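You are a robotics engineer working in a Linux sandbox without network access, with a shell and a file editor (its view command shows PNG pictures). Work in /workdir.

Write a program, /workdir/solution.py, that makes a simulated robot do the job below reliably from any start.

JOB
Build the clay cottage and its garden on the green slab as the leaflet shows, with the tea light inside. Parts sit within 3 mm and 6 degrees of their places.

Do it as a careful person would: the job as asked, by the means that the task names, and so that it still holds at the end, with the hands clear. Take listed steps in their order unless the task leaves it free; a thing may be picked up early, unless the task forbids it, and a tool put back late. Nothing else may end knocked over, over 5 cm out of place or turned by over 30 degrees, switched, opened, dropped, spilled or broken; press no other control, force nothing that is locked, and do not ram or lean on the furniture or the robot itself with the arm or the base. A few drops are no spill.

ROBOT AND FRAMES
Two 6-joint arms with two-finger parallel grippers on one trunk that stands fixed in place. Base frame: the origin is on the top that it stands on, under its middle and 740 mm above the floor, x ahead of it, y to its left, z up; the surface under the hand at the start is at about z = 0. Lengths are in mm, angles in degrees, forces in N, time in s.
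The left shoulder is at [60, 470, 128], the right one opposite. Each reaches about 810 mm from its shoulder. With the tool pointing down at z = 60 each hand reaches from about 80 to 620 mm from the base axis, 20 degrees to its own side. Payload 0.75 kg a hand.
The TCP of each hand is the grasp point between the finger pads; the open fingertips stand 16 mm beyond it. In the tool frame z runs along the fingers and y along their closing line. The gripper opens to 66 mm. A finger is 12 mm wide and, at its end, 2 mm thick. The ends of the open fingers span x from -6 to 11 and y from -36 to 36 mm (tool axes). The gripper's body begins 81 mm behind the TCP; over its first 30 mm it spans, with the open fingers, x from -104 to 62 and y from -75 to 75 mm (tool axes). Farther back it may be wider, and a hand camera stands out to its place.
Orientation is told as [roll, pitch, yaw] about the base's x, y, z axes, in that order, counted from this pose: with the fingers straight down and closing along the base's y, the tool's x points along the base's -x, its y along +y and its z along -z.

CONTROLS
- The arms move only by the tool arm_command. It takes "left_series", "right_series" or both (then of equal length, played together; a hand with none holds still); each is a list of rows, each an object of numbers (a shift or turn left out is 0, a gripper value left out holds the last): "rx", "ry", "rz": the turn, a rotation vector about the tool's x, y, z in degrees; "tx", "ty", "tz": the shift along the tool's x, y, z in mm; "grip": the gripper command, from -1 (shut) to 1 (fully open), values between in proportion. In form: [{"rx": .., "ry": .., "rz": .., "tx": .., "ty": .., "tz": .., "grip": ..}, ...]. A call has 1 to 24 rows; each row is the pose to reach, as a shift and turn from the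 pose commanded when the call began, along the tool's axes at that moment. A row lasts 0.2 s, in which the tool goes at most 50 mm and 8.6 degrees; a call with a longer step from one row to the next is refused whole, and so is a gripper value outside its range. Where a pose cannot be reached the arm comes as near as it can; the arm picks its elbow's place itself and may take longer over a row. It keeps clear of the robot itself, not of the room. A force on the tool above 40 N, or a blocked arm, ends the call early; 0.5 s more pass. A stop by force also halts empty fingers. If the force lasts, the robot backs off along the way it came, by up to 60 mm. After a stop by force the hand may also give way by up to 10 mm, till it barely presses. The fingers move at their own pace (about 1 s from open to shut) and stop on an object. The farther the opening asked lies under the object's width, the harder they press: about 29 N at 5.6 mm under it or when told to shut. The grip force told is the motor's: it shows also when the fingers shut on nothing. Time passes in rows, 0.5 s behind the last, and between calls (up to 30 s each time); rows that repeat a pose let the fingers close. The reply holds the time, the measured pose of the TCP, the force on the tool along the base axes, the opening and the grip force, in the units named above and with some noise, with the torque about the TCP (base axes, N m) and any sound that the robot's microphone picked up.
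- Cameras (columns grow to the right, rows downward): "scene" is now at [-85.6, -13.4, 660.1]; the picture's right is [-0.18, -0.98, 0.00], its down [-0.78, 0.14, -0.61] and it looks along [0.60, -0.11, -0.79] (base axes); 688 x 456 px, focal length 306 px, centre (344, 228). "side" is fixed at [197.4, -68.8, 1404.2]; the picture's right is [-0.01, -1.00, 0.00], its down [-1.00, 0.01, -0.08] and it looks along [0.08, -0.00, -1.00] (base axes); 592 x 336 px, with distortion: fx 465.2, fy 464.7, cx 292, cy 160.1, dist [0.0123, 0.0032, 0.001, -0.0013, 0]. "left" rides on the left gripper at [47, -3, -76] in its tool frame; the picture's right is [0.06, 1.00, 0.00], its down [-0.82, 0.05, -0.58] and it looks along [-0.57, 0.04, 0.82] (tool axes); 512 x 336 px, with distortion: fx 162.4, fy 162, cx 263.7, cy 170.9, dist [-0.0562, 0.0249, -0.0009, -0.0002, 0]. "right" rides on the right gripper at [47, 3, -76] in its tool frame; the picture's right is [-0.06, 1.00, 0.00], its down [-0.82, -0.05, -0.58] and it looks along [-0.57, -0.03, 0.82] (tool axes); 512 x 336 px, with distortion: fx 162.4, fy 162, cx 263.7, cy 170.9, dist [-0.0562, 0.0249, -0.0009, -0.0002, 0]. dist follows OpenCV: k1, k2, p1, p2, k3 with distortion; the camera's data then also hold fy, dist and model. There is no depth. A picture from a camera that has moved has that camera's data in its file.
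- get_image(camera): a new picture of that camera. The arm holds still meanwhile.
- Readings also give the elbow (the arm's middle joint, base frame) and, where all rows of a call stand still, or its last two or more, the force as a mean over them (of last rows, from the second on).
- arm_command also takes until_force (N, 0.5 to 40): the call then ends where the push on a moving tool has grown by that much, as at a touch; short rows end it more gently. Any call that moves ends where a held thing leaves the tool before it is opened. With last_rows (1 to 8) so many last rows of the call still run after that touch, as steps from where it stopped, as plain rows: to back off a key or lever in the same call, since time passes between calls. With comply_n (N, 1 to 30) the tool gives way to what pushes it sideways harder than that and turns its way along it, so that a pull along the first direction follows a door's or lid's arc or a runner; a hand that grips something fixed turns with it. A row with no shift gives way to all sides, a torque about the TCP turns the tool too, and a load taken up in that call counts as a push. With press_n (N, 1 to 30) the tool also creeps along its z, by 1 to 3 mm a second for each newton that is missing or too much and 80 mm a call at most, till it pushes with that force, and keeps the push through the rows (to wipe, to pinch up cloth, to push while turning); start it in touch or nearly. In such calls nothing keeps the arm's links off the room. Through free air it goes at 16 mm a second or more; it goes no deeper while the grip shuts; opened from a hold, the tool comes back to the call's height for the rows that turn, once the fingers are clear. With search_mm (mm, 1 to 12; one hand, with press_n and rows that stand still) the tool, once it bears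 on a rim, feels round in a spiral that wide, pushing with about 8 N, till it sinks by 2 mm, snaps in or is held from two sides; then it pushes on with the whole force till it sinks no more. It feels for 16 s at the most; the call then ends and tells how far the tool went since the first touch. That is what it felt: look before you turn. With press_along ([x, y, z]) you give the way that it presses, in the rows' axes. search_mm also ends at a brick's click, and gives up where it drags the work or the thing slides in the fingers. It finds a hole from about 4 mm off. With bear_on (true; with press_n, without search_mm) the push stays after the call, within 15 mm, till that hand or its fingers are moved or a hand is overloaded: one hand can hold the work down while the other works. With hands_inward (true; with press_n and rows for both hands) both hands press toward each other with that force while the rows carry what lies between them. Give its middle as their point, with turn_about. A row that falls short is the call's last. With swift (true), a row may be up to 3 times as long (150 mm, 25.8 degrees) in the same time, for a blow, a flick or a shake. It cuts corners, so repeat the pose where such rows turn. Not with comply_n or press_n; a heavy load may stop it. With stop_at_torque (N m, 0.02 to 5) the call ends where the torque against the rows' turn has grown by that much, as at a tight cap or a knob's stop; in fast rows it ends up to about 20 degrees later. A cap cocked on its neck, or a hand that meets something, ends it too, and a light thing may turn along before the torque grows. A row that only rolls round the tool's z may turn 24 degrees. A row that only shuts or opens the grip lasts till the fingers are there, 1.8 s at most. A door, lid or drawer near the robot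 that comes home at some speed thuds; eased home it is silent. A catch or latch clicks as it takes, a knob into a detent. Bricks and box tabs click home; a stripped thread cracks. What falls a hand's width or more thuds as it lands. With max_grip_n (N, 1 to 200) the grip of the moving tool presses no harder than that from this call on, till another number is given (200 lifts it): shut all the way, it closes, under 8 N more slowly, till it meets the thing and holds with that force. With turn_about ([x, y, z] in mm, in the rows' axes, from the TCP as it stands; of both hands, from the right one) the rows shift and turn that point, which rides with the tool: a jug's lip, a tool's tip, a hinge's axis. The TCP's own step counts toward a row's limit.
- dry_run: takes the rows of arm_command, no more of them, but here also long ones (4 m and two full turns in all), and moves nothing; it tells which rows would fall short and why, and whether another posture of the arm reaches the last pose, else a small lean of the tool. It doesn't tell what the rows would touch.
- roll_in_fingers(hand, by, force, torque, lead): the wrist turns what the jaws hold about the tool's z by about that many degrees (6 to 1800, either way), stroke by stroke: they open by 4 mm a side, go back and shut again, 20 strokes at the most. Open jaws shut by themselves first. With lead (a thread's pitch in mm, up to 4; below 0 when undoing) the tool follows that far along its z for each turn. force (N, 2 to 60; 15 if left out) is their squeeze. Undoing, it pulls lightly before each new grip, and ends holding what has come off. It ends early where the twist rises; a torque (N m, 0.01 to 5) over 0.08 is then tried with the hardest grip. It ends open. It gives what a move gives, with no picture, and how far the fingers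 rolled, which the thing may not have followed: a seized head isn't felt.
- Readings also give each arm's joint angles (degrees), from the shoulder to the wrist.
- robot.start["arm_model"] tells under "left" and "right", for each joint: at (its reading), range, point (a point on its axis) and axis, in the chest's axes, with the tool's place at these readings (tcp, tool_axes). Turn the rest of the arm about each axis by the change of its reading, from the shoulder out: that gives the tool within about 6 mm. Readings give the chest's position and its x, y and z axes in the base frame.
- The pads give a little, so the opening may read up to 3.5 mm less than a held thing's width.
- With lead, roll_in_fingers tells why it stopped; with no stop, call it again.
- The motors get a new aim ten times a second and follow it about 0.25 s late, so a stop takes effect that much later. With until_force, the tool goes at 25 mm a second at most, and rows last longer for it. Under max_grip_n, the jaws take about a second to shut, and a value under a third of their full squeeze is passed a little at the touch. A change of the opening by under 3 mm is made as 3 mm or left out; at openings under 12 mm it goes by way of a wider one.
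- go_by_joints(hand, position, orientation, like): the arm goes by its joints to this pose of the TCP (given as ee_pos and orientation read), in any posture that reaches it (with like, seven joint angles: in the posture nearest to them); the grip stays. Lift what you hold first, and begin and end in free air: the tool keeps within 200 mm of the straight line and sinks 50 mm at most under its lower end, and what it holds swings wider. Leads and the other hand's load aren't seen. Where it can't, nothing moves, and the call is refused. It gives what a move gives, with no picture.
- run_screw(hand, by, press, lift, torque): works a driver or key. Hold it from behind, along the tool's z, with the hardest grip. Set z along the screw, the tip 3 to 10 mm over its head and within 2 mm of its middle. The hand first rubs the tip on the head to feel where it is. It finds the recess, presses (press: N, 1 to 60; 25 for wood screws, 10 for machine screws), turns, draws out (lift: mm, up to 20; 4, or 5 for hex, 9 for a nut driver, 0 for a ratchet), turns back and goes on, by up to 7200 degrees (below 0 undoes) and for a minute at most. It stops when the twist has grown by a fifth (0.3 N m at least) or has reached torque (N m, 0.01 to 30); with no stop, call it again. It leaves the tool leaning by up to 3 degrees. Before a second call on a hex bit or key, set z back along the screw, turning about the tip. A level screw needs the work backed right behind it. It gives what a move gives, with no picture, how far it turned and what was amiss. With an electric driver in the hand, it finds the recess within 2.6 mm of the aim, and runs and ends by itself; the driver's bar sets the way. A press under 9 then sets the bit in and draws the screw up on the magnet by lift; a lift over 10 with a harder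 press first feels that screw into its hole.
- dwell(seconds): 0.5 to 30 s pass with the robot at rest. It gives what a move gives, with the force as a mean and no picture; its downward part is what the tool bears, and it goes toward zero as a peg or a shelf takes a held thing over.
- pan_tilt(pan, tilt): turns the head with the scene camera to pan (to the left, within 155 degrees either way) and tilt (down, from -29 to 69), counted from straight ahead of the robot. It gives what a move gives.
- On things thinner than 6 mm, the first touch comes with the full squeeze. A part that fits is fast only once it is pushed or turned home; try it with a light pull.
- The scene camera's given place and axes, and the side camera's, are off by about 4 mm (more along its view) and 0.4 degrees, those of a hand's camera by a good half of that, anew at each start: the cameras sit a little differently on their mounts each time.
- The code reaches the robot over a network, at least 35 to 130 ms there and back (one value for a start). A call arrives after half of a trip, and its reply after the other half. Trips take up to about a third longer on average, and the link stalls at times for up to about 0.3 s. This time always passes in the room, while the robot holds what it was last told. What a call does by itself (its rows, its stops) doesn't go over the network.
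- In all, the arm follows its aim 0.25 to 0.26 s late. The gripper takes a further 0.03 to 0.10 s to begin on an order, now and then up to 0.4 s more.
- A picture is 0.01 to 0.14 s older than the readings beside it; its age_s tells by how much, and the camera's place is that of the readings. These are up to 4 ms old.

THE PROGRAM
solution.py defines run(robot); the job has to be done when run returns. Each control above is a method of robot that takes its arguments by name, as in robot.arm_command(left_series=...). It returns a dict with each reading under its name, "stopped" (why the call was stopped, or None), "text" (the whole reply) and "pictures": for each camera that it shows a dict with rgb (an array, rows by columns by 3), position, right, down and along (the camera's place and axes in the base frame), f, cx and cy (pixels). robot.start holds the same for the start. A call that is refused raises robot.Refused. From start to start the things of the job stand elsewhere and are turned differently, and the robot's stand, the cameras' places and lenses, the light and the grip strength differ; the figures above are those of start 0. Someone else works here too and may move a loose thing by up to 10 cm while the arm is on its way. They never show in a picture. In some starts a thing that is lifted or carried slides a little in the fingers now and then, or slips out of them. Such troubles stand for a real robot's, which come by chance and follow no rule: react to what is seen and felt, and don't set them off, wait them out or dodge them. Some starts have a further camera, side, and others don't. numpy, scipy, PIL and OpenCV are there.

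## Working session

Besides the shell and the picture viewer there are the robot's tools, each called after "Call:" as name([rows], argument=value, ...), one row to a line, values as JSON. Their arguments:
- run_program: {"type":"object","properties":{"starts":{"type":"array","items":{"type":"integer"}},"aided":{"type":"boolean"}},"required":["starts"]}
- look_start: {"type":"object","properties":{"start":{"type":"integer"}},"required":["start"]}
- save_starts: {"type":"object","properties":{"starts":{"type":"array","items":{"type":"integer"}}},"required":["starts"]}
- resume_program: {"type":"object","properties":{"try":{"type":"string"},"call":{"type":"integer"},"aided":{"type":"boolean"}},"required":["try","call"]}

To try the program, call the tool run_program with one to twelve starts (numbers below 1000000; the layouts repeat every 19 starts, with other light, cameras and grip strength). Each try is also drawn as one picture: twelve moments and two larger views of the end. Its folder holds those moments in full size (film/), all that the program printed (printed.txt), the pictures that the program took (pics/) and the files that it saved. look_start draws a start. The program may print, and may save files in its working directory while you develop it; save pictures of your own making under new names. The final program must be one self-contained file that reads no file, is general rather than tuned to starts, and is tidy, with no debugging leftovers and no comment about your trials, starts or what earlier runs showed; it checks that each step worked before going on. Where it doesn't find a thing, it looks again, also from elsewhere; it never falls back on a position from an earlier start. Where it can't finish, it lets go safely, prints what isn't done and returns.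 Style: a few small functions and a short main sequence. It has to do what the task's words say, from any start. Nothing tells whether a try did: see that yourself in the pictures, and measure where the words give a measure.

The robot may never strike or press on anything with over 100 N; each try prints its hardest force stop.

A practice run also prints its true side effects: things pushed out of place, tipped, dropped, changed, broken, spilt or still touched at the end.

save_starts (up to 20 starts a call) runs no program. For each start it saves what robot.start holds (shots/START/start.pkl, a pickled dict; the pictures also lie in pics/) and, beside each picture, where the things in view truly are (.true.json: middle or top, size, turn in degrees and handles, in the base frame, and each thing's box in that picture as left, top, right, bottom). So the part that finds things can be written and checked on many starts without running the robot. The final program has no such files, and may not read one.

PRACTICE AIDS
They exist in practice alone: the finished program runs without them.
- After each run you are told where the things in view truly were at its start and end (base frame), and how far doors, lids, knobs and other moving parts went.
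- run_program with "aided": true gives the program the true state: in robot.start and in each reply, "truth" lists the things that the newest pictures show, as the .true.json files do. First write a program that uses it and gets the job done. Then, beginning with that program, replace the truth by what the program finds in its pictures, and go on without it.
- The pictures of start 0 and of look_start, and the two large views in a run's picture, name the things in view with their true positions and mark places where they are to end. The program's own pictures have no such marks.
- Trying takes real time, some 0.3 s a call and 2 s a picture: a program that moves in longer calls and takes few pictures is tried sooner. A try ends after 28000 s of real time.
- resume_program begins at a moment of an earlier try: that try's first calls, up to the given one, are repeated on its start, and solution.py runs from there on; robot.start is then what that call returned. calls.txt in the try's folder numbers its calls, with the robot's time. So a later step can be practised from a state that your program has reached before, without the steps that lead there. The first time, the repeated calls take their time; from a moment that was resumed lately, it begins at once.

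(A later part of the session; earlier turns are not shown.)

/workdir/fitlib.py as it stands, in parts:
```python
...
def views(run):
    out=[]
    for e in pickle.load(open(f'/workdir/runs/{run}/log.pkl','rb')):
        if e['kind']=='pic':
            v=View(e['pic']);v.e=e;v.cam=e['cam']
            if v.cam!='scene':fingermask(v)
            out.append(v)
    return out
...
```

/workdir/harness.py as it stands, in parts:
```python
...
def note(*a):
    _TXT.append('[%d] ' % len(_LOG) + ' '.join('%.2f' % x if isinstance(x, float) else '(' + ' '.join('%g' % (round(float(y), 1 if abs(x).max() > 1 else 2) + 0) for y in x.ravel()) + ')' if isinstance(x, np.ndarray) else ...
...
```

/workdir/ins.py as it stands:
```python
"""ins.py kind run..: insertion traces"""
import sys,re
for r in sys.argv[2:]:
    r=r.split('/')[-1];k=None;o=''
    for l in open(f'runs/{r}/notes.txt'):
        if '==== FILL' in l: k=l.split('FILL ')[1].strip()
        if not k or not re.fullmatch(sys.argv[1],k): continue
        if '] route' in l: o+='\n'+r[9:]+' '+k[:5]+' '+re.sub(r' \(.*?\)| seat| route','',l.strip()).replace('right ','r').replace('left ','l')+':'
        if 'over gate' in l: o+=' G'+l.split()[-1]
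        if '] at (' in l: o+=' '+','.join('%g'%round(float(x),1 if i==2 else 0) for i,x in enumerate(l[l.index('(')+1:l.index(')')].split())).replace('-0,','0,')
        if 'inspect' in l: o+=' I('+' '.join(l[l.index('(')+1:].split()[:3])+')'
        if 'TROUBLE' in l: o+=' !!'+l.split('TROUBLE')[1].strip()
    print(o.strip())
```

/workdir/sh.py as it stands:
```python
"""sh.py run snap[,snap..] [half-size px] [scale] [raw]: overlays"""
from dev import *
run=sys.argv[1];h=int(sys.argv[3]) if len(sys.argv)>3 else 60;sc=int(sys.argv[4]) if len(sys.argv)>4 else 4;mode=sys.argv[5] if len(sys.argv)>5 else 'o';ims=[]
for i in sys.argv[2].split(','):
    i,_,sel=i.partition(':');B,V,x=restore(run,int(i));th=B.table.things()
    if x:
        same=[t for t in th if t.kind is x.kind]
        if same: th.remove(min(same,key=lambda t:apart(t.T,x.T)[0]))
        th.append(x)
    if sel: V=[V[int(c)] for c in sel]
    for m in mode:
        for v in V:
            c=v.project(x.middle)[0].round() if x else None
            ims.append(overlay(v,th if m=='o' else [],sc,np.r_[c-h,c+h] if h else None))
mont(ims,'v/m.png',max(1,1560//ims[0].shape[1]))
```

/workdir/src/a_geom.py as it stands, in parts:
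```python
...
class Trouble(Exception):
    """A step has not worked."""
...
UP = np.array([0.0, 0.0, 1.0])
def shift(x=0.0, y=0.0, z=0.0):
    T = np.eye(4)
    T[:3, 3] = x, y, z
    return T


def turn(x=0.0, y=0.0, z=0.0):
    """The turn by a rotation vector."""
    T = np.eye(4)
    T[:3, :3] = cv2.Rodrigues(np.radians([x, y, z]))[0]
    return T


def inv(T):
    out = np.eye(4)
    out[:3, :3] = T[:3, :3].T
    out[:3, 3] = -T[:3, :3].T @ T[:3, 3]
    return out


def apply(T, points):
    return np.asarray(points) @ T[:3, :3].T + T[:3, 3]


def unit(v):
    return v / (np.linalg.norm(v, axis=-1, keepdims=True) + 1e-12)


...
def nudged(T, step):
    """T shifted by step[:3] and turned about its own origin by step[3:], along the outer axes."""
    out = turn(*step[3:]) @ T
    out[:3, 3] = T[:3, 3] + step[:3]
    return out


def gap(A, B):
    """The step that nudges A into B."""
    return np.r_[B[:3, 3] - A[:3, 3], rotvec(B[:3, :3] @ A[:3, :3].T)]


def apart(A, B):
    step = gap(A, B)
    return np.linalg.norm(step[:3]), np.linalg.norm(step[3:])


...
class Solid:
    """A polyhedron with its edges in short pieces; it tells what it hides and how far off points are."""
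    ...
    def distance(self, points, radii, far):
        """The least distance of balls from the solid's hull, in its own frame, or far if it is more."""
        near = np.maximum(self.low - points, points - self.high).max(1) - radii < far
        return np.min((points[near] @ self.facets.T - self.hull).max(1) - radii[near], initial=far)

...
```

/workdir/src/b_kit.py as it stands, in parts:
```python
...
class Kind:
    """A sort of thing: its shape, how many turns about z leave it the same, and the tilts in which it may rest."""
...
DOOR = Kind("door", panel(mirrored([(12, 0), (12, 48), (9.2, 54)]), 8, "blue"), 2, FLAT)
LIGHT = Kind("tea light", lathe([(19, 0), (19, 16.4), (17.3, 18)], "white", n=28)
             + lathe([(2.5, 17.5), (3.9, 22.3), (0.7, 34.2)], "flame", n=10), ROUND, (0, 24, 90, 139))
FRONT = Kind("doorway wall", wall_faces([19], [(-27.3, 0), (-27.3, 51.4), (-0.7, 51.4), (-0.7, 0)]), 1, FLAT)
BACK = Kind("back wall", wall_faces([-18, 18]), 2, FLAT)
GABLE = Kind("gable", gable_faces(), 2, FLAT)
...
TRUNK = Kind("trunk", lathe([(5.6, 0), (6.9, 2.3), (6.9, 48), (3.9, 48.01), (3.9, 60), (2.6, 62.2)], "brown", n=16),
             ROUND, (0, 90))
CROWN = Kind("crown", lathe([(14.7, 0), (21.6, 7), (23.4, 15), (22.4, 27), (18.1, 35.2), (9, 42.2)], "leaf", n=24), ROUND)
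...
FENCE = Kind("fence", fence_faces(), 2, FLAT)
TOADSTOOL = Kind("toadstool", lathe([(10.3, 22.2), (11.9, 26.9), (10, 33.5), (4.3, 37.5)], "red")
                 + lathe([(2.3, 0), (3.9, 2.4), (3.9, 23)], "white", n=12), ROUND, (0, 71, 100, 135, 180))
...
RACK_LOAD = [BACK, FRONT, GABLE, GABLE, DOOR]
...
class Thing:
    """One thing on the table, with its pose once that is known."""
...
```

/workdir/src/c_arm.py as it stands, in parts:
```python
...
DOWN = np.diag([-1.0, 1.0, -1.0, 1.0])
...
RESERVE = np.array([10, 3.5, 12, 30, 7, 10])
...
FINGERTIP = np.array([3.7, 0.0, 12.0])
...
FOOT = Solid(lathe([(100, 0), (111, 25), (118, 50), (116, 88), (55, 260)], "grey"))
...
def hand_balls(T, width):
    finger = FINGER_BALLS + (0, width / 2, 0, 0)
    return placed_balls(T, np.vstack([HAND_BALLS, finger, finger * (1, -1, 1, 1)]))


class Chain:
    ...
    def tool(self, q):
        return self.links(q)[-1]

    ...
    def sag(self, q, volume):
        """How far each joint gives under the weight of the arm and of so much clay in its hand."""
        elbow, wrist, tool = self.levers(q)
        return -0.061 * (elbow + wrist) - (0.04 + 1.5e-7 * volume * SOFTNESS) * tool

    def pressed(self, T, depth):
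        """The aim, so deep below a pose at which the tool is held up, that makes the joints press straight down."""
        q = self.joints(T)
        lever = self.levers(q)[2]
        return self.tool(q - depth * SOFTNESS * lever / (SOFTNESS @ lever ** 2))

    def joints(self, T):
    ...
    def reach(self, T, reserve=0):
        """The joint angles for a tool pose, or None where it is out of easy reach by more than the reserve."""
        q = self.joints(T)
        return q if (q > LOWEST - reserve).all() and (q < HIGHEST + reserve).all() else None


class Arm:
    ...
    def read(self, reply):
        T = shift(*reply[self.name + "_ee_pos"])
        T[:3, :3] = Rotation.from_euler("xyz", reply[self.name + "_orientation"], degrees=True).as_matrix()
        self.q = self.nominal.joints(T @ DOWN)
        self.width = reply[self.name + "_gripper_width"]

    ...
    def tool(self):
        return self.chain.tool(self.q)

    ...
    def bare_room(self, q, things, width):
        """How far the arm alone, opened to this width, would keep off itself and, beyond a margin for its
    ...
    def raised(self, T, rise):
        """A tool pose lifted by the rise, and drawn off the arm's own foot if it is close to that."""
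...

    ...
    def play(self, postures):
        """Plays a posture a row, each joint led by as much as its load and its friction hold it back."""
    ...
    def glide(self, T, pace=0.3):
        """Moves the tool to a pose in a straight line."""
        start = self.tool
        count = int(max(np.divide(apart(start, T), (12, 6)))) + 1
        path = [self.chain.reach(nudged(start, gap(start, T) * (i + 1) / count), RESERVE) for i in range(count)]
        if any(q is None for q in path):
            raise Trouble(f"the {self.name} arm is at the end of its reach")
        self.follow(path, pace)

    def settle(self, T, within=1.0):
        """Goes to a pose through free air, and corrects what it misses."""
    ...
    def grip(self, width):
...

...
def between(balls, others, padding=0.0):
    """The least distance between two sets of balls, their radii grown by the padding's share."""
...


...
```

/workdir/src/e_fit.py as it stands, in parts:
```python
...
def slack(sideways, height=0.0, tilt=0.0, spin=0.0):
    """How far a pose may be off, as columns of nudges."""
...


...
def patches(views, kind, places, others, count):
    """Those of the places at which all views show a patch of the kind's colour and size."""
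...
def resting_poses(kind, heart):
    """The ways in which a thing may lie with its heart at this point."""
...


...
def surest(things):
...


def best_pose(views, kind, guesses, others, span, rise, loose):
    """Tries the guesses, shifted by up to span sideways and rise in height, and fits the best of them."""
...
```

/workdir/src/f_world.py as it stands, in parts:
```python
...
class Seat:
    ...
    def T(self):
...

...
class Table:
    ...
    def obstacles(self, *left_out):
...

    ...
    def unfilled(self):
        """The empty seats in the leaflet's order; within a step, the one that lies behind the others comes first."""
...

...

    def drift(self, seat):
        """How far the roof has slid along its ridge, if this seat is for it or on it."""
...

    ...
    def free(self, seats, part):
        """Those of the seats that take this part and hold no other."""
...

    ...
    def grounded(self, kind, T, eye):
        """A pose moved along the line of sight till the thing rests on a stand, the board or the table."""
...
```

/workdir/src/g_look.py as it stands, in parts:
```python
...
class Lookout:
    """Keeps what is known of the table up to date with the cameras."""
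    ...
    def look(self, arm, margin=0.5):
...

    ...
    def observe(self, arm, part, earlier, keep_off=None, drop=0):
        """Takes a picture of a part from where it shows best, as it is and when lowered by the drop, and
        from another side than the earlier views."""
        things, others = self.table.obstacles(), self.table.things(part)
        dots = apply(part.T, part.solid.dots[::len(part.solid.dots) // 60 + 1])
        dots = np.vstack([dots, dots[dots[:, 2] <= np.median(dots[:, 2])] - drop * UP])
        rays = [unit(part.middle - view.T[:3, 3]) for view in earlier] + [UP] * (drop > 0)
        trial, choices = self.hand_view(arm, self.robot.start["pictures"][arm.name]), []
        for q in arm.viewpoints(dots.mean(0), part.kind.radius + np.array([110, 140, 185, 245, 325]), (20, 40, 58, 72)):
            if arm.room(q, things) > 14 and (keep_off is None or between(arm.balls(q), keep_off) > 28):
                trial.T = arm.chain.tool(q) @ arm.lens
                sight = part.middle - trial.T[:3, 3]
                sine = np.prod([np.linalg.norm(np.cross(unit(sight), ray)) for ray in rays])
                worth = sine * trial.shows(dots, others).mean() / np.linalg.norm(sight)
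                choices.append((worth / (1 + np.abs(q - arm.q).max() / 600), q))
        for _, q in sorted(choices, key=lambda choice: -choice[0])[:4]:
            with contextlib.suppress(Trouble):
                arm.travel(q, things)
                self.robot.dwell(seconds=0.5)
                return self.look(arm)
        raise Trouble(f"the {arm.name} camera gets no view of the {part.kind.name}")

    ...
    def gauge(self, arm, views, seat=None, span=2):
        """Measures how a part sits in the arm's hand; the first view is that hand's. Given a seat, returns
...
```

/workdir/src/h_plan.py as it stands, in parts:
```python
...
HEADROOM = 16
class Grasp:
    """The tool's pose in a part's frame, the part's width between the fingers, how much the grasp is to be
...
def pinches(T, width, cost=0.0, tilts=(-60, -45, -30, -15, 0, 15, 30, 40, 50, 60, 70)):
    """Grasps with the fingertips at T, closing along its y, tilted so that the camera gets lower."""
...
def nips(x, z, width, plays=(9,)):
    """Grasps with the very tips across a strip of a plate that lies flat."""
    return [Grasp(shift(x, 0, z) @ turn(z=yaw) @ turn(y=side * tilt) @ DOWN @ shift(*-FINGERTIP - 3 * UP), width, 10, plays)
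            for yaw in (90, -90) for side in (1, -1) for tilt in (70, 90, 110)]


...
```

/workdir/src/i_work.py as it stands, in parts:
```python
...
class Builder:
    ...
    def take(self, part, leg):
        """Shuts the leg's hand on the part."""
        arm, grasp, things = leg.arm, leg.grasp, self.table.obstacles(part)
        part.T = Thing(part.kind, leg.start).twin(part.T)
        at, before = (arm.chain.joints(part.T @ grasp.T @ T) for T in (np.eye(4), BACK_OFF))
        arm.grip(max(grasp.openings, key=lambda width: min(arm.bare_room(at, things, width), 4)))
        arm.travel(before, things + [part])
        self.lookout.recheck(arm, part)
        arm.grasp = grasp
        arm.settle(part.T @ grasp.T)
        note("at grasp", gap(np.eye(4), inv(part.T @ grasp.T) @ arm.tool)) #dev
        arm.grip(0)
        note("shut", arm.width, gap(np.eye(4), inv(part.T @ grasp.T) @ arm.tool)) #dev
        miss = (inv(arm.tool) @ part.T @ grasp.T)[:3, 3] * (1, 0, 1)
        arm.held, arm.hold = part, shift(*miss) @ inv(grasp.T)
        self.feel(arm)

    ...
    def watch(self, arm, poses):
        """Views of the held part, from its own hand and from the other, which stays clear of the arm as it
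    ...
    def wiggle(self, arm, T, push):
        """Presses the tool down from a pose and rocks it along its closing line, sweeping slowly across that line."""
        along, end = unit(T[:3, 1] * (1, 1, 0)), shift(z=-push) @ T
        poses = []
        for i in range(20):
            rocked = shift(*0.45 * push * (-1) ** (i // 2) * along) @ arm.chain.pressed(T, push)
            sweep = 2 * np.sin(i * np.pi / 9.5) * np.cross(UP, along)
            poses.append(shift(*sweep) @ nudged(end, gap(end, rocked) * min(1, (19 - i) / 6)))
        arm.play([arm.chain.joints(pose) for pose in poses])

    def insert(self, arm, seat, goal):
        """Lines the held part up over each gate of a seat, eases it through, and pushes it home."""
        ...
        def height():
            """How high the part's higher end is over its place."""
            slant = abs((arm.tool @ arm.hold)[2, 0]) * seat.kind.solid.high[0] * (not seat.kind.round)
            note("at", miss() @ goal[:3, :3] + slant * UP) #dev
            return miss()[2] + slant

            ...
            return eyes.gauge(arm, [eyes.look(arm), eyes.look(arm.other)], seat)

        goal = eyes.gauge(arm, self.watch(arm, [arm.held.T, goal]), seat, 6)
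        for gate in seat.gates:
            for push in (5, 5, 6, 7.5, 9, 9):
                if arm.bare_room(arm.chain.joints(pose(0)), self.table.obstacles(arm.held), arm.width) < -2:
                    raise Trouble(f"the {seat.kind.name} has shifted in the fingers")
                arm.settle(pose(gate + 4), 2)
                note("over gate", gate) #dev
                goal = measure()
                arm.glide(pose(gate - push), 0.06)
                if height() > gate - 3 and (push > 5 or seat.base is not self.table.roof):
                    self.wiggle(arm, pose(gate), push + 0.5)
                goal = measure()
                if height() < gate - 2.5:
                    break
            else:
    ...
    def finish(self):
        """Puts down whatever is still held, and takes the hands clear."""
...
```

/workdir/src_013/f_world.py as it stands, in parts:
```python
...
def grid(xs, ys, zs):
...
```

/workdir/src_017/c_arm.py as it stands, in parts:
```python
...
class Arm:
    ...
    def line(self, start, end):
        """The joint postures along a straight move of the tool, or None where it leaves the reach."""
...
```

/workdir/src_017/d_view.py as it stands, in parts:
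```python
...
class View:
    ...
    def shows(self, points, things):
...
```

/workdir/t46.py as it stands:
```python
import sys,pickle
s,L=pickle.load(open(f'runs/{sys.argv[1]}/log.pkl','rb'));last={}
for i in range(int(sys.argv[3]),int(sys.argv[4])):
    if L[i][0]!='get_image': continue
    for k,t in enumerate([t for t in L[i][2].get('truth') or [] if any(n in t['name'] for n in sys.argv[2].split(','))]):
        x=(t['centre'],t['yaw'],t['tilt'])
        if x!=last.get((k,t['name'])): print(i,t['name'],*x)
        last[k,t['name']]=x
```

```bash
cd /workdir && python ins.py '.*' runs/019_start{61,41,47,55} | cut -c1-260
```

```text
61 tea l [85] r0: G6 0,0,0.9 0,-1,0.9 0,0,0.7 I(0.21 0.24 0.49)
61 door [129] l15: G16 1,0,11 2,0,10.8 G5 1,0,3.2 1,0,0.7 1,0,0.7 I(-0.09 0.23 0.07)
61 back  [180] l15: G11 0,0,9.2 1,0,4.5 1,0,-0.2 I(0.38 0.41 -0.07)
61 doorw [220] l15: !!the left arm didn't get there (stopped in row 8 (left hand): the held thing left the tool; the commanded pose is now the measured one)
61 doorw [241] l30: G49 1,-1,43.4 1,0,43.1 G11 0,0,4.6 0,0,4.5 0,0,-0 I(-0.4 0.15 -0.14)
61 gable [291] l60: G51 -1,0,46.1 -1,1,46.4 G20 0,1,11.7 -1,1,12.3 0,-1,0.1 I(-0.06 -0.42 -0.44)
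61 gable [345] l15: G51 0,0,46.5 0,0,46.4 G20 0,1,14.2 -1,0,14.1 0,0,-0.1 I(-0.03 -0.55 0.36)
61 roof [393] r15: G40 -1,0,35.9 -1,2,36.5 G6 0,-1,0.3 0,0,0.6 0,0,-0.1 I(0.09 -0.37 -0.41)
61 chimn [442] r30: G12 3,0,12.4 2,1,12.9 G12 1,1,12.3 1,2,13.2 G12 -1,0,5 -1,0,5.1 0,0,1 I(0.36 -0.15 0.98)
61 trunk [495] r30: G14 0,-1,7.8 0,0,8.3 0,0,-0.1 I(-0.55 0.37 -0.15)
61 crown [538] r40: G14 -1,1,6.5 -1,1,7 0,0,-0.7 I(0.2 0.12 -0.45)
61 fence [581] r40 > l50: G12 0,0,5.8 0,0,5.9 0,0,0.1 I(0.79 -0.21 0.44)
61 toads [641] r65 l30: G12 0,-1,9.4 -2,0,7.2 -2,0,1.1 I(0.43 -0.04 -0.43)
61 toads [686] l-15: G12 0,0,6.4 0,0,6.2 0,0,-0.2 I(-1 0.1 -0.4)
61 toads [730] r15 r65: !!the right arm didn't get there (out of reach)
61 toads [748] r30 r65: G12 -1,0,8.1 0,1,7.9 0,1,-0.2 I(0 -0.6 -0.3)
61 toads [792] r65: G12 -1,0,9.8 -3,1,5.3 -2,0,-0.9 I(2.6 0.1 0)
61 toads [836] r30: !!the right arm didn't get there (out of reach)
61 toads [855] r-15: G12 0,0,6.9 0,-1,6.4 0,0,-0.6 I(-0.38 0.34 -0.37)
41 tea l [86] l0: G6 1,0,0.9 0,0,1 0,0,1 I(0.25 0 0.98)
41 door [126] l15: G16 -1,0,10.3 0,0,8.9 G5 0,0,0.9 0,0,0.5 1,0,0.4 I(0.6 -0.76 0.45)
41 doorw [174] l15: G49 0,-1,44.2 0,-1,43.8 G11 1,-1,10 0,0,4.3 0,0,-0.1 I(0.61 -0.55 -0.17)
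41 back  [222] l15: G11 0,0,5.7 0,0,5.6 1,-1,-0 I(0.38 -0.59 -0.17)
41 gable [262] l15: G51 0,0,46.3 0,1,46 G20 0,0,15.8 0,0,15.9 1,1,-0.2 I(1.1 0.9 0)
41 gable [309] l15: G51 0,0,45.5 1,0,45.4 G20 0,0,14.3 -2,1,15.9 3,1,1.4 1,1,-0.3 I(1.9 0.3 0.7)
41 roof [359] r15 l15: I(-0.25 0.34 0.52)
41 roof [386] l15: G40 0,-1,33.8 0,-1,33.7 G6 -1,0,0.2 0,0,-0 1,0,0 I(0.91 -0.52 -0.14)
41 chimn [430] r30: G12 0,0,7.4 0,0,6.7 0,0,-0.1 I(-0.22 0.25 -0.07)
41 trunk [478] r40: G14 1,-2,14.2 0,0,8 0,0,-0.4 I(-0.45 -0.08 -0.1)
41 crown [520] r40: G14 1,-2,14.2 -1,0,8.3 0,0,-0.3 I(0.19 0.19 -0.16)
41 fence [560] r0: G12 0,0,7.2 0,0,6.6 0,0,0.3 I(-0.05 0.33 -0.21)
41 toads [605] r-80 > l15: G12 0,0,9.5 0,-1,6.1 0,0,-0.5 I(0.17 0.59 -0.45)
41 toads [668] r15: G12 1,0,6.9 0,0,5.7 0,0,-0.9 I(-0.4 -0.4 -0.9)
41 toads [707] r15: G12 1,0,6.8 0,0,6.4 0,0,-1.7 I(2.1 0 -1.7)
47 tea l [88] r0: G6 0,-1,0.6 0,0,1.1 1,0,1 I(0.5 0 0.94)
47 door [129] r30: G16 0,-2,12.4 0,0,12.7 G5 0,-2,-0.2 0,0,0.5 0,0,0.4 I(0.53 -0.06 0.49)
47 back  [177] l30: G11 1,0,11.1 0,1,4.3 0,1,0.1 I(0.2 0.1 -0.1)
47 doorw [222] l30: G49 0,0,42.6 -1,0,42.6 G11 1,-1,8.2 0,0,10.7 G11 0,-1,9.1 0,0,3.7 -1,-1,-0.1 I(-0.43 -0.3 -0.08)
47 gable [279] r40: G51 0,-1,45.5 -1,0,46.3 G20 0,0,15.1 0,0,15.5 0,1,0 I(0.39 0.46 -0.34)
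47 gable [333] r40: G51 1,-1,45.4 1,1,46.6 G20 1,0,15.7 0,0,16.3 0,0,0.1 I(0.45 0.48 -0.19)
47 roof [387] r15: G40 0,0,32.7 0,4,32.6 G6 -1,0,0.9 -1,2,1.8 0,0,1 I(-0.24 0.39 -0.32)
47 chimn [439] r30: G12 0,-1,6.7 0,0,7.2 0,0,0.6 I(-0.1 0.4 0.5)
47 trunk [480] r30: G14 0,2,13.4 0,0,7.2 0,0,-0.2 I(-0.37 0.26 -0.21)
47 crown [522] r30: G14 -1,0,8.1 0,-1,8.6 0,0,-1.1 I(-0.18 0.13 -0.49)
47 fence [561] r50 > l40: G12 -1,0,6.3 -1,-1,7.2 0,0,0.3 I(0.74 0.1 -0.43)
47 toads [618] l30: G12 -1,0,7.2 0,0,7.6 0,0,-0.4 I(0 0.8 0.1)
47 toads [658] r70 r30: G12 1,2,10.6 -1,3,11.4 G12 0,0,10.2 0,1,11.8 G12 1,1,10.6 0,1,11.7 G12 1,0,9.8 0,0,11.7 G12 0,-1,9.5 -1,-2,11.8 !!the toadstool has shifted in the fingers
47 toads [718] r77 > l120 > r40: G12 0,-2,7.7 0,0,8.7 0,1,-0.4 I(-0.3 0.2 -0.2)
47 toads [788] r-30: G12 1,2,11.3 0,1,6.6 0,1,-0.4 I(0.74 0.26 -0.24)
55 tea l [86] r15: G6 0,0,1.3 0,0,1.2 1,0,0.7 I(1.1 0 0.7)
55 door [130] l15: G16 2,0,10.7 2,0,10.7 G5 0,0,2.2 1,0,0.4 0,0,0.6 I(0.39 0.01 0.61)
55 back  [179] l30: G11 0,0,5 0,0,4 0,0,0.5 I(0.24 -0.02 -0.02)
55 doorw [223] l15: G49 0,-1,41.8 0,0,41.7 G11 0,0,4.8 0,0,4.4 0,0,-0.2 I(-0.47 0.41 -0.46)
55 gable [270] l40: G51 1,0,47.8 0,0,47.5 G20 0,0,12.8 0,0,12.4 0,1,-0.2 I(0.76 -0.39 0.26)
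55 gable [314] l30: G51 -1,0,44.3 -1,0,43.9 G20 0,1,14.7 0,1,14.1 0,1,-0.1 I(0.21 0.7 -0.07)
55 roof [360] r30: G40 2,-2,35.8 1,-2,36.6 G6 0,0,1.3 0,0,1.1 0,-1,-0.2 I(-0.16 -0.1 -0.63)
55 chimn [408] r90: G12 0,0,10.7 0,0,10.2 G12 0,0,6 0,-1,5.1 0,0,0 I(0.6 0.4 -0.4)
55 trunk [460] r15: G14 0,1,8.2 0,0,7.6 1,0,-0.6 I(0.03 -0.31 -0.38)
55 crown [501] r15: G14 0,0,8 0,0,8 1,1,-0.4 I(0.7 1.1 -0.3)
55 fence [541] r30: G12 0,0,6 0,0,5.9 0,1,-0.1 I(0.27 0.65 -0.18)
55 toads [588] l15: G12 1,0,7.2 0,0,6.6 -1,0,-0.1 I(-1 -0.7 -0.4)
55 toads [635] l60: G12 0,0,6.3 0,0,6 1,0,-0.4 I(0.19 0.35 -0.38)
55 toads [680] r30: G12 -2,2,11.6 0,1,11.7 G12 1,0,7.1 0,0,6.7 0,1,-0.3 I(0.17 0.83 -0.5)
```

```bash
cd /workdir && python t46.py 019_start46 "clay door" 100 135; python sh.py 019_start46 6,7,8 50 3 or; cat mock.py | head -80
```

```text
102 blue clay door [433.0, -68.0, 72.0] -90.0 0
109 blue clay door [433.0, -67.0, 66.0] -90.0 1
110 blue clay door [434.0, -67.0, 67.0] -90.0 1
113 blue clay door [432.0, -69.0, 48.0] -90.0 1
116 blue clay door [432.0, -71.0, 48.0] -90.0 5
119 blue clay door [432.0, -69.0, 41.0] -90.0 3
122 blue clay door [432.0, -71.0, 46.0] -90.0 2
125 blue clay door [432.0, -74.0, 45.0] -90.0 1
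128 blue clay door [432.0, -75.0, 45.0] -90.0 1
132 blue clay door [432.0, -37.0, 30.0] -6.0 90
"""offline stand-in for the robot: python mock.py layout[:first[:last]]"""
import glob,sys,os,json,pickle,time
for _f in sorted(glob.glob('/workdir/src/*.py'))+['/workdir/harness.py']: exec(compile(open(_f).read(),_f,'exec'))
_d=open('/workdir/dev.py').read();exec(_d[_d.index('NAMES='):_d.index('import os')])
RGB={'lawn':(120,175,85),'leaf':(58,100,58),'blue':(50,95,160),'red':(175,65,50),'brown':(95,62,40),'white':(235,232,228),'cream':(225,212,185),'pine':(240,205,150),'pine or cream':(240,205,150),'flame':(240,180,80),'wood':(160,128,88)}
class Mock:
    class Refused(Exception): pass
    def __init__(s,n):
        s.rng=np.random.default_rng(n);s.start=Fake(n).start;s.A={h:Arm(s,h) for h in('left','right')};s.th=shot_truth(n);s.head=(-8,57)
        for k,c,x in((CHIMNEY,1,(530,-330,9)),(LIGHT,1,(150,-100,0)),(TOADSTOOL,3,(170,-300,0))):
            if sum(t.kind is k for t in s.th)<c: s.th.append(Thing(k,shift(*x)));s.th[-1].tilt=0
        for u in s.th:
            if u.tilt>10: u.T=shift(*u.middle)@turn(z=heading(u.T[:,0]))@turn(x=u.tilt)@shift(*-u.solid.middle)
        for a in s.A.values(): a.chain=Chain(a.chain.side,s.rng.normal(size=18)*np.repeat([.6,2,1,.1,2,.2],3));a.cmd=a.nominal.tool(a.q);a.off=np.zeros(6)
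        s.W=Table()
        for t in s.W.stands+s.W.parts[5:7]: t.true=[u for u in s.th if u.kind is t.kind][0]
    def seats(s):
        for t in s.W.stands+s.W.parts[5:7]: t.T=t.true.T
        return sum(s.W.steps,[])+s.W.rests
    def reply(s):
        o=dict(stopped=None,text='',pictures={})
        for h,a in s.A.items():
            T=a.nominal.tool(a.q);o[h+'_ee_pos']=T[:3,3].round(1).tolist();o[h+'_orientation']=Rotation.from_matrix((T@DOWN)[:3,:3]).as_euler('xyz',degrees=True).round(1).tolist();o[h+'_gripper_width']=a.width;o[h+'_contact_force']=[0,0,0]
        return o
    def put(s,a,T):
        q=a.nominal.joints(T);g=a.chain.sag(q,a.held.solid.volume if a.held else 0);q=q+g;f=FRICTION+.57*abs(g);a.q=np.clip(a.q,q-f,q+f)
        if a.held:
            for seat in s.seats():
                if seat.kind is a.held.kind:
                    d=(a.tool@a.hold)[:3,3]-seat.T[:3,3];r=np.hypot(*d[:2]);was=a.held.T[2,3]-seat.T[2,3];floor=seat.gates[-1] if r>1 and was>seat.gates[-1]-.5 else 0
                    if r<8 and d[2]<floor and was>floor-3: a.q=a.chain.joints(shift(z=floor-d[2])@a.tool)
            a.held.T=a.tool@a.hold
        for t in s.th:
            if t is not a.held and clearance(a.balls(a.q),[t])<-1.5: note('MOCK HIT',a.name,t.kind.name,float(clearance(a.balls(a.q),[t])))
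    def arm_command(s,left_series=None,right_series=None,**kw):
        a=s.A['left' if left_series else 'right'];rows=left_series or right_series;T0=a.cmd;assert len(rows)<=24
        if 'tx' in rows[0]: a.off=s.rng.normal(size=6)*[.6,.6,.6,.1,.1,.1]
        for r in rows:
            T=T0@nudged(np.eye(4),np.array([r.get(k,0.) for k in('tx','ty','tz','rx','ry','rz')]));d,an=apart(a.cmd,T)
            assert d<=50 and an<=8.6,(d,an);a.cmd=T;s.put(a,nudged(T,a.off))
            if 'grip' in r:
                w=33*(r['grip']+1)
                if w<1 and not a.held:
                    tip=apply(a.tool,FINGERTIP);t=min((t for t in s.th if t.kind in GRASPS),key=lambda t:clearance(np.r_[tip,0][None],[t],99)+np.linalg.norm(t.middle-tip)/100)
                    if t.solid.distance(apply(inv(t.T),tip)[None],np.zeros(1),9)<1:
                        g,S=min(itertools.product(GRASPS[t.kind],t.kind.turns),key=lambda x:sum(apart(t.T@x[1]@x[0].T,a.tool)));a.held=t;a.hold=inv(a.tool)@t.T;a.hold=shift(y=-(a.hold@S@g.T)[1,3])@a.hold;a.w0=g.width-1.5
                if a.held and w>a.w0+2:
                    t=a.held;a.held=None
                    for seat in s.seats():
                        if seat.kind is t.kind and apart(seat.T,t.T)[0]<4: t.T=t.twin(seat.T)
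                a.width=a.w0 if a.held else w
        return s.reply()
    def go_by_joints(s,hand,position,orientation,like):
        a=s.A[hand];a.cmd=a.nominal.tool(np.delete(like,2));s.put(a,a.cmd);return s.reply()
    def dwell(s,seconds): return s.reply()
    def pan_tilt(s,pan,tilt): s.head=pan,tilt;return s.reply()
    def get_image(s,camera):
        p=dict(s.start['pictures'][camera])
        if camera=='scene': T=shift(*p['position'])@turn(z=s.head[0]-90)@turn(x=-90-s.head[1]);true=nudged(T,np.array([3,-2,3,.3,-.2,.3]))
        else: a=s.A[camera];T=a.nominal.tool(a.q)@a.mount;true=a.tool@a.lens
        p.update(position=T[:3,3].round(1),right=T[:3,0],down=T[:3,1],along=T[:3,2]);p['rgb']=s.render(p,true,camera);return dict(stopped=None,text='',pictures={camera:p})
    RAYS={}
    def render(s,p,T,cam,k=2):
        v=View(p,T);w,h=v.size*k
        if cam not in s.RAYS:
            u=(np.stack(np.meshgrid(range(w),range(h)),-1).reshape(-1,1,2)+.5)/k-.5;K=np.array([[v.focal[0],0,v.centre[0]],[0,v.focal[1],v.centre[1]],[0,0,1]])
            s.RAYS[cam]=np.dstack([cv2.undistortPointsIter(u,K,v.distortion,None,None,(1,30,0)).reshape(h,w,2),np.ones((h,w))]).astype(np.float32)
        R=s.RAYS[cam];im=np.zeros((h,w,3),np.float32)+np.float32(RGB['wood']);Z=np.full((h,w),1e9,np.float32)
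        for t in s.th:
            if t.kind is BOARD: continue
            M=inv(T)@t.T
            for (loops,c),n in zip(t.kind.faces,t.solid.normals):
                nl=M[:3,:3]@n;d=nl@apply(M,loops[0][0])
                if d>=0: continue
                P=[apply(M,np.vstack([np.linspace(a,b,int(np.linalg.norm(b-a)/10)+1,endpoint=False) for a,b in zip(l,np.roll(l,-1,0))]) if np.ptp(l,axis=0).max()>15 else l) for l in loops]
                P=[(v.pixels(l[l[:,2]>15])+.5)*k-.5 for l in P if (l[:,2]>15).sum()>2]
                if not P: continue
                lo=np.maximum(P[0].min(0).astype(int)-1,0);hi=np.minimum(P[0].max(0).astype(int)+2,(w,h))
                if (hi<=lo).any(): continue
                m=np.zeros((hi-lo)[::-1]*3,np.uint8);cv2.fillPoly(m,[(((l-lo)*3+1)*16).round().astype(np.int32) for l in P],1,8,4);sl=np.s_[lo[1]:hi[1],lo[0]:hi[0]]
```

View /workdir/v/m.png

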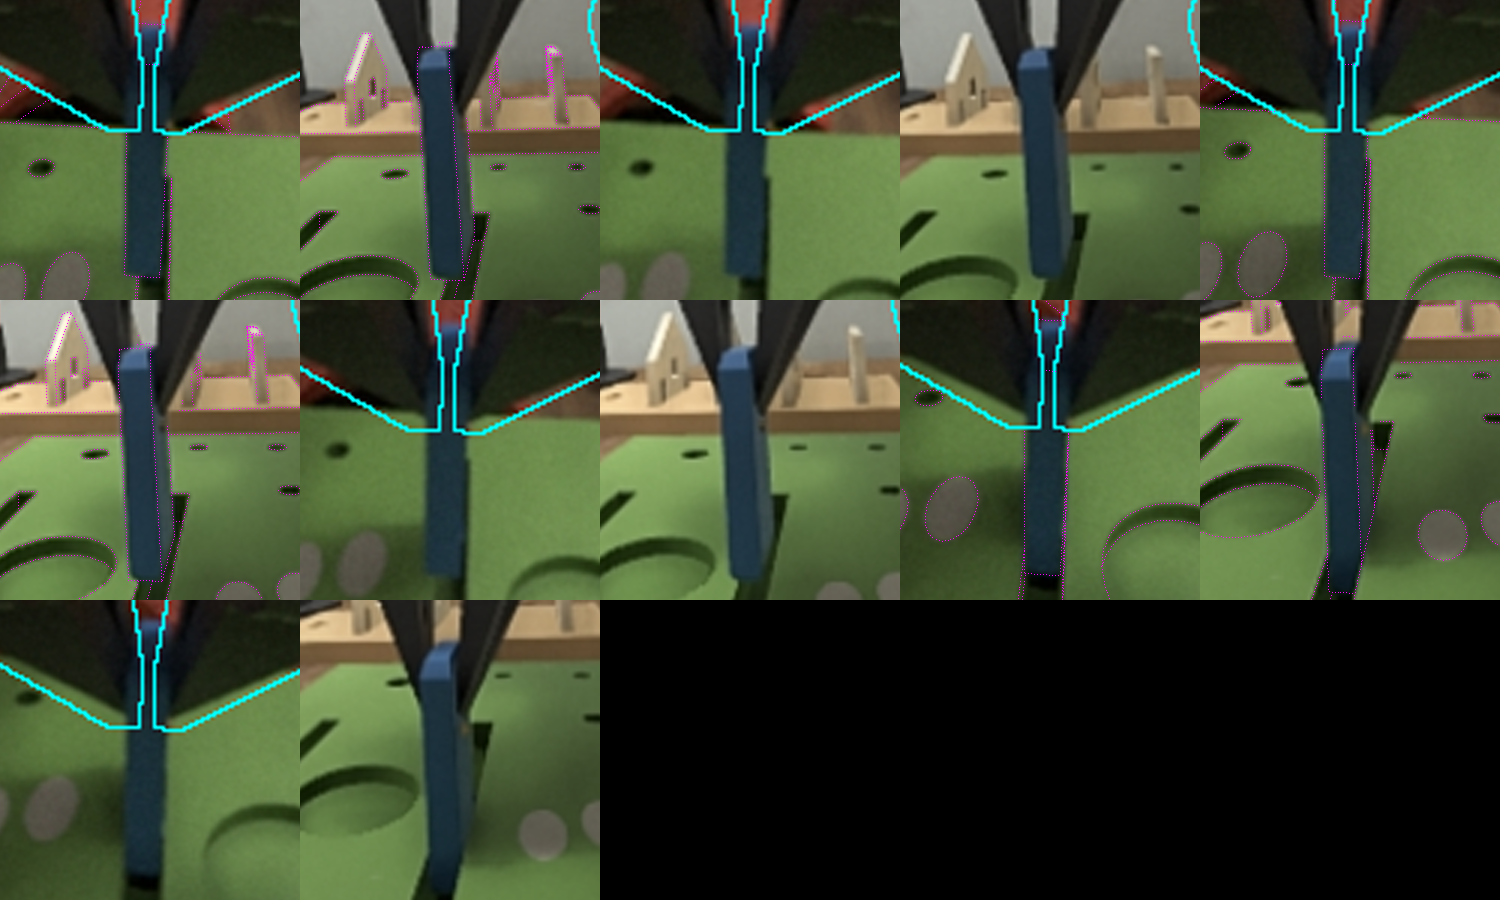

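```bash
cd /workdir && cp -r src src_019 && python rep.py <<'E'
<<<< src/c_arm.py
        balls = self.balls(q, width)
        forearm, upper_arm, hand = np.split(balls, (8, 13))
        own = min(FOOT.distance(hand[:, :3] - self.chain.stand[:3, 3] * (1, 1, 0), hand[:, 3], 30),
                  between(hand, upper_arm) - 30, between(hand[:1], forearm) + 20)
====
        balls = self.balls(q, width)
        forearm, upper_arm, hand = np.split(balls, (8, 13))
        own = min(self.chain.off_foot(hand), between(hand, upper_arm) - 30, between(hand[:1], forearm) + 20)
        if own < 25:
            # The robot's own guard goes by the aim as it is sent.
            own = min(own, self.nominal.off_foot(hand_balls(self.nominal.tool(q - self.nominal.sag(q, 0)), width)))
>>>>
<<<< src/c_arm.py
    def levers(self, q):
====
    def off_foot(self, balls):
        return FOOT.distance(balls[:, :3] - self.stand[:3, 3] * (1, 1, 0), balls[:, 3], 30)

    def levers(self, q):
>>>>
<<<< src/c_arm.py
    def glide(self, T, pace=0.3):
        """Moves the tool to a pose in a straight line."""
        start = self.tool
        count = int(max(np.divide(apart(start, T), (12, 6)))) + 1
        path = [self.chain.reach(nudged(start, gap(start, T) * (i + 1) / count), RESERVE) for i in range(count)]
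====
    def glide(self, *poses, pace=0.3):
        """Moves the tool through the poses in straight lines."""
        path = []
        for start, end in zip((self.tool,) + poses, poses):
            count = int(max(np.divide(apart(start, end), (12, 6)))) + 1
            path += [self.chain.reach(nudged(start, gap(start, end) * (i + 1) / count), RESERVE) for i in range(count)]
>>>>
<<<< src/c_arm.py
            self.glide(aim, 0.25)
====
            self.glide(aim, pace=0.25)
>>>>
<<<< src/i_work.py
        arm.glide(arm.raised(arm.tool, rise), 0.15)
====
        arm.glide(arm.raised(arm.tool, rise), pace=0.15)
>>>>
<<<< src/i_work.py
    def wiggle(self, arm, T, push):
...
    def set_in(self, leg):
====
    def set_in(self, leg):
>>>>
<<<< src/i_work.py
            self.insert(arm, seat, goal)
====
            Insertion(arm, seat, self.lookout, self.watch(arm, [arm.held.T, goal])).run()
>>>>
<<<< src/i_work.py
            arm.glide(shift(z=-3) @ goal @ inv(arm.hold), 0.1)
====
            arm.glide(shift(z=-3) @ goal @ inv(arm.hold), pace=0.1)
>>>>
<<<< src/i_work.py
    def feel(self, arm):
...
    def take(self, part, leg):
====
    def take(self, part, leg):
>>>>
<<<< src/c_arm.py
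    def viewpoints(self, target, distances, slopes):
====
    def feel(self):
        """Checks by the fingers' opening that the held part is still between them."""
        part = self.held
        part.T = self.tool @ self.hold
        if abs(self.width - self.grasp.width + 1.5) > 3.2:
            self.held = part.T = None
            raise Trouble(f"the {part.kind.name} is not in the {self.name} hand")

    def viewpoints(self, target, distances, slopes):
>>>>
<<<< src/i_work.py
class Builder:
====
class Insertion:
    """Leads a held part into a seat under the eyes of both hands."""

    def __init__(self, arm, seat, lookout, views):
        self.arm, self.seat, self.lookout, self.table = arm, seat, lookout, lookout.table
        self.goal = lookout.gauge(arm, views, seat, 6)

    def measure(self):
        arm, lookout = self.arm, self.lookout
        arm.feel()
        self.goal = lookout.gauge(arm, [lookout.look(arm), lookout.look(arm.other)], self.seat)

    def pose(self, height):
        """The tool's pose that has the part so high over its place."""
        return shift(z=height) @ self.goal @ inv(self.arm.hold)

    @property
    def miss(self):
        return apply(self.arm.tool, FINGERTIP) - apply(self.pose(0), FINGERTIP)

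    @property
    def height(self):
        """How high the part's higher end is over its place."""
        kind = self.seat.kind
        return self.miss[2] + abs((self.arm.tool @ self.arm.hold)[2, 0]) * kind.solid.high[0] * (not kind.round)

    def trace(self): #dev
        note("at", np.r_[(self.miss @ self.goal[:3, :3])[:2], self.height]) #dev
    def wiggle(self, T, push):
        """Presses the tool down from a pose and rocks it along its closing line, sweeping slowly across that line."""
        chain, along, end = self.arm.chain, unit(T[:3, 1] * (1, 1, 0)), shift(z=-push) @ T
        poses = []
        for i in range(20):
            rocked = shift(*0.45 * push * (-1) ** (i // 2) * along) @ chain.pressed(T, push)
            sweep = 2 * np.sin(i * np.pi / 9.5) * np.cross(UP, along)
            poses.append(shift(*sweep) @ nudged(end, gap(end, rocked) * min(1, (19 - i) / 6)))
        self.arm.play([chain.joints(pose) for pose in poses])

    def enter(self, gate, push):
        """Lines the part up over a gate and eases it through."""
        arm = self.arm
        if arm.bare_room(arm.chain.joints(self.pose(0)), self.table.obstacles(arm.held), arm.width) < -2:
            raise Trouble(f"the {self.seat.kind.name} has shifted in the fingers")
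        arm.settle(self.pose(gate + 4), 2)
        note("over gate", gate) #dev
        self.measure()
        arm.glide(self.pose(gate + 2.5), self.pose(gate - push), pace=0.06)
        self.trace() #dev
        if self.height > gate - 3 and (push > 5 or self.seat.base is not self.table.roof):
            self.wiggle(self.pose(gate), push + 0.5)

    def centre_roof(self):
        aim = shift(z=-0.5) @ self.arm.tool
        for _ in range(6):
            if np.linalg.norm(self.table.drift(self.seat)) > 1:
                note("drift", self.table.drift(self.seat)) #dev
                aim = shift(*-self.table.drift(self.seat)) @ aim
                self.arm.glide(aim, pace=0.06)
                self.measure()

    def run(self):
        """Takes the part through whichever gate is next below it, and pushes it home."""
        pushes = {gate: [5, 5, 6, 7.5, 9, 9] if gate else [2, 5, 8] for gate in self.seat.gates + (0,)}
        while self.height > 1.4:
            gate = max(gate for gate in pushes if self.height > gate - 2.5)
            if gate and pushes[gate]:
                self.enter(gate, pushes[gate].pop(0))
            elif gate:
                raise Trouble(f"the {self.seat.kind.name} doesn't go in")
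            elif pushes[0]:
                self.arm.glide(shift(*-self.miss - pushes[0].pop(0) * UP) @ self.arm.tool, pace=0.1)
            else:
                break
            self.measure()
            self.trace() #dev
        self.centre_roof()


class Builder:
>>>>
<<<< src/g_look.py
    def observe(self, arm, part, earlier, keep_off=None, drop=0):
        """Takes a picture of a part from where it shows best, as it is and when lowered by the drop, and
        from another side than the earlier views."""
        things, others = self.table.obstacles(), self.table.things(part)
        dots = apply(part.T, part.solid.dots[::len(part.solid.dots) // 60 + 1])
        dots = np.vstack([dots, dots[dots[:, 2] <= np.median(dots[:, 2])] - drop * UP])
        rays = [unit(part.middle - view.T[:3, 3]) for view in earlier] + [UP] * (drop > 0)
====
    def observe(self, arm, part, earlier, keep_off=None):
        """Takes a picture of a part from where it shows best, and from another side than the earlier views. A part
        in the other hand is to be seen from low down, along the closing line, and also once it is lowered."""
        things, others, held = self.table.obstacles(), self.table.things(part), part is arm.other.held
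        dots = apply(part.T, part.solid.dots[::len(part.solid.dots) // 60 + 1])
        dots = np.vstack([dots, dots[dots[:, 2] <= np.median(dots[:, 2])] - held * HEADROOM * UP])
        rays = [unit(part.middle - view.T[:3, 3]) for view in earlier] + held * [UP]
        closing = held * arm.other.tool[:3, 1]
>>>>
<<<< src/g_look.py
                worth = sine * trial.shows(dots, others).mean() / np.linalg.norm(sight)
====
                worth = sine * (0.6 + abs(unit(sight) @ closing)) * trial.shows(dots, others).mean() / np.linalg.norm(sight)
>>>>
<<<< src/h_plan.py
def nips(x, z, width, plays=(9,)):
...
ABOUT = [np.eye(4), turn(z=180)]
====
def nips(x, z, width, plays=(9,)):
    """Grasps with the very tips across a strip of a plate that lies flat."""
    return [Grasp(shift(x, 0, z) @ turn(z=yaw) @ turn(y=side * tilt) @ DOWN @ shift(*-FINGERTIP - back * UP),
                  width, 4 * back, plays)
            for yaw in (90, -90) for side in (1, -1) for tilt, back in ((90, 1.7), (70, 3), (90, 3), (110, 3))]


ABOUT = [np.eye(4), turn(z=180)]
>>>>
<<<< src/h_plan.py
    DOOR: pinches(shift(z=41), 8) + nips(0, 40, 24) + nips(0, 14, 24),
====
    DOOR: (pinches(shift(z=41), 8) + nips(0, 40, 24) + nips(0, 14, 24)
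           + pinches(shift(-7, 0, 41), 8, 4, (60, 90, 120)) + pinches(shift(7, 0, 41), 8, 4, (-60, -90, -120))),
>>>>
<<<< src/h_plan.py
    FENCE: [grasp for x in range(-28, 29, 14) for grasp in pinches(shift(x, 0, 30), 6, abs(x) / 14)] + nips(0, 22, 64),
====
    FENCE: [grasp for x in range(-28, 29, 14) for grasp in pinches(shift(x, 0, 30), 6, abs(x) / 14)] + nips(28, 8, 8),
>>>>
<<<< src/b_kit.py
FLAT = (0, 90, -90)
====
FLAT = (0, 35, -35, 65, -65, 90, -90)
>>>>
<<<< src/b_kit.py
        self.name, self.faces, self.solid, self.tilts = name, faces, Solid(faces), tilts
====
        self.name, self.faces, self.solid = name, faces, Solid(faces)
        self.attitudes = [turn(x=tilt) for tilt in tilts]
>>>>
<<<< src/b_kit.py
LIGHT = Kind("tea light",
====
DOOR.attitudes.append(turn(y=90))
LIGHT = Kind("tea light",
>>>>
<<<< src/e_fit.py
    for tilt in kind.tilts:
        span = 360 / len(kind.turns) if tilt % 180 == 0 else 360
        for yaw in np.arange(0, span, min(20, 400 / kind.radius)):
            yield shift(*heart) @ turn(z=yaw) @ turn(x=tilt) @ shift(*-kind.heart)
====
    for attitude in kind.attitudes:
        span = 360 / len(kind.turns) if abs(attitude[2, 2]) > 0.999 else 360
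        for yaw in np.arange(0, span, min(20, 400 / kind.radius)):
            yield shift(*heart) @ turn(z=yaw) @ attitude @ shift(*-kind.heart)
>>>>
<<<< src/f_world.py
    def spot(self, view, part):
...
        note("spot", kind.name
====
    def sightings(self, view, part):
        """What looks most like a part all over the table in a view from above."""
        kind, others, eye = part.kind, self.things(part), view.T[:3, 3]
        ground = grid(range(-560, 550, 2), range(-400, 250, 2), -9)
        ground = apply(self.board.T, ground[(ground[:, 1] < 180) | (ground[:, 0] > 240)])
        ground = ground[(ground[:, 0] > 0) & (cdist(ground, FEET[:, :3]) > FEET[:, 3]).all(1)]
        places = ground + (eye - ground) * (9 + 0.7 * kind.heart[2]) / eye[2]
        finds = [best_pose([view], kind, [self.grounded(kind, T, eye) for T in resting_poses(kind, heart)],
                           others, 3 + kind.radius / 6, 0, slack(3, spin=8))
                 for heart in patches([view], kind, places, others, 5)]
        return [find for find in finds if (cdist([find.middle], FEET[:, :3]) > FEET[:, 3]).all()]

    def spot(self, view, part):
        """Looks for a part in the seats that take it and all over the table, and tells whether it is there."""
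        kind, finds = part.kind, []
        for seat in self.free(self.stores + self.rests + self.unfilled()[:1], part):
            finds.append(best_pose([view], kind, [seat.T], self.things(part), 3, 0, slack(1.5, spin=1)))
            finds[-1].evidence *= 1.3
        if kind not in RACK_LOAD or all(find.merit < 0.55 for find in finds):
            finds += self.sightings(view, part)
        best = surest(find for find in finds if find.merit > 0.42 and find.evidence > 3
                      and all(np.linalg.norm(find.middle - lead) > 20 for lead in self.false_leads))
        note("spot", kind.name
>>>>
<<<< src/f_world.py
UNSURVEYED =
====
FEET = np.array([(0, 0, 0, 70), (60, -470, 0, 100), (60, 470, 0, 100)])
UNSURVEYED =
>>>>
E
sed -i 's/self\.feel(arm)/arm.feel()/' src/i_work.py
python - <<'E'
import re
s=open('/workdir/src/b_kit.py').read()
s=s.replace('FLAT = (0, 35, -35, 65, -65, 90, -90)','FLAT = (0, 35, 65, 90)').replace('(-0.7, 0)]), 1, FLAT)','(-0.7, 0)]),\n             1, FLAT + (-35, -65, -90))')
open('/workdir/src/b_kit.py','w').write(s)
E
grep -n "tilts\|glide(" src/*.py | cut -c1-150
cat > drops.py <<'E'


# ---- development: deliberate drops
_rng = None; _TODO = set()
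_lift0, _fill0, _run1 = Builder.lift, Builder.fill, run
def _lift(self, arm, rise):
    _lift0(self, arm, rise)
    if arm.held.kind in _TODO and not getattr(arm.held, 'dropped', 0):
        arm.held.dropped = 1; a = _rng.uniform(0, 6.3); r = _rng.uniform(5, 14)
        arm.glide(nudged(arm.tool, np.r_[r * np.cos(a), r * np.sin(a), _rng.uniform(0, 10), _rng.normal(size=3) * 4]))
        note("#### DROP", arm.held.kind.name)
        arm.grip(arm.width + 14); arm.glide(shift(z=35) @ arm.tool); arm.grip(0); arm.feel()
def _fill(self, seat):
    if seat.kind in _TODO:
        try: _fill0(self, seat)
        except Trouble as e:
            note("#### GAVE UP", e); self.finish(); self.table.built[seat] = Thing(seat.kind, seat.T)
    else: self.table.built[seat] = None
Builder.lift, Builder.fill, Lookout.review = _lift, _fill, lambda self: None
print = lambda *a: None
def run(robot):
    global _rng
    _rng = np.random.default_rng(int(10 * abs(sum(robot.start['left_ee_pos']))))
    _TODO.update([[DOOR, FRONT, BACK], [DOOR, GABLE, LIGHT], [TRUNK, CROWN, FENCE, TOADSTOOL]][_rng.integers(3)])
    _run1(robot)
E
./mk.sh && (OMP_NUM_THREADS=1 timeout 560 python mock.py 8 2>&1 | tail -12)
```

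```text
FAIL 0 src/b_kit.py LIGHT = Kind("tea light",

FAIL end src/f_world.py         note("spot", kind.name

FAIL 0 src/f_world.py UNSURVEYED =

src/b_kit.py:58:    """A sort of thing: its shape, how many turns about z leave it the same, and the tilts in which it may rest."""
src/b_kit.py:62:    def __init__(self, name, faces, symmetry=1, tilts=(0,)):
src/b_kit.py:64:        self.attitudes = [turn(x=tilt) for tilt in tilts]
src/c_arm.py:191:    def glide(self, *poses, pace=0.3):
src/c_arm.py:205:            self.glide(aim, pace=0.25)
src/e_fit.py:206:    tilts = [round(lean(T) / 20) for _, T in rough]
src/e_fit.py:207:    tried = [fitted(views, kind, T, others, loose) for i, (_, T) in enumerate(rough) if i < 3 or tilts[i] not in tilts[:i]]
src/h_plan.py:18:def pinches(T, width, cost=0.0, tilts=(-60, -45, -30, -15, 0, 15, 30, 40, 50, 60, 70)):
src/h_plan.py:21:            for tilt in tilts]
src/i_work.py:51:        arm.glide(self.pose(gate + 2.5), self.pose(gate - push), pace=0.06)
src/i_work.py:62:                self.arm.glide(aim, pace=0.06)
src/i_work.py:75:                self.arm.glide(shift(*-self.miss - pushes[0].pop(0) * UP) @ self.arm.tool, pace=0.1)
src/i_work.py:117:        arm.glide(arm.tool @ BACK_OFF)
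src/i_work.py:120:        arm.glide(arm.raised(arm.tool, rise), pace=0.15)
src/i_work.py:168:            arm.glide(shift(z=-3) @ goal @ inv(arm.hold), pace=0.1)
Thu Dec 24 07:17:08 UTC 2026
 goal])).run()
                                       ~~~~~~~~~~^^^^^^^^^^^^^^^^^^^^^^^^^
  File "/workdir/src/i_work.py", line 156, in watch
    return [own, self.lookout.observe(arm.other, arm.held, [own], keep_off, HEADROOM)]
                 ~~~~~~~~~~~~~~~~~~~~^^^^^^^^^^^^^^^^^^^^^^^^^^^^^^^^^^^^^^^^^^^^^^^^
TypeError: Lookout.observe() takes from 4 to 5 positional arguments but 6 were given

8 [103] real 81.06 cpu 81.07 rss 274 arm_command (51 3) go_by_joints (2 0) pan_tilt (1 0) get_image (27 3.3) dwell (22 0) unfilled: ['door', 'tea light', 'doorway wall', 'back wall', 'gable', 'gable', 'roof', 'chimney', 'trunk', 'crown', 'fence', 'toadstool', 'toadstool', 'toadstool'] hits 0
```

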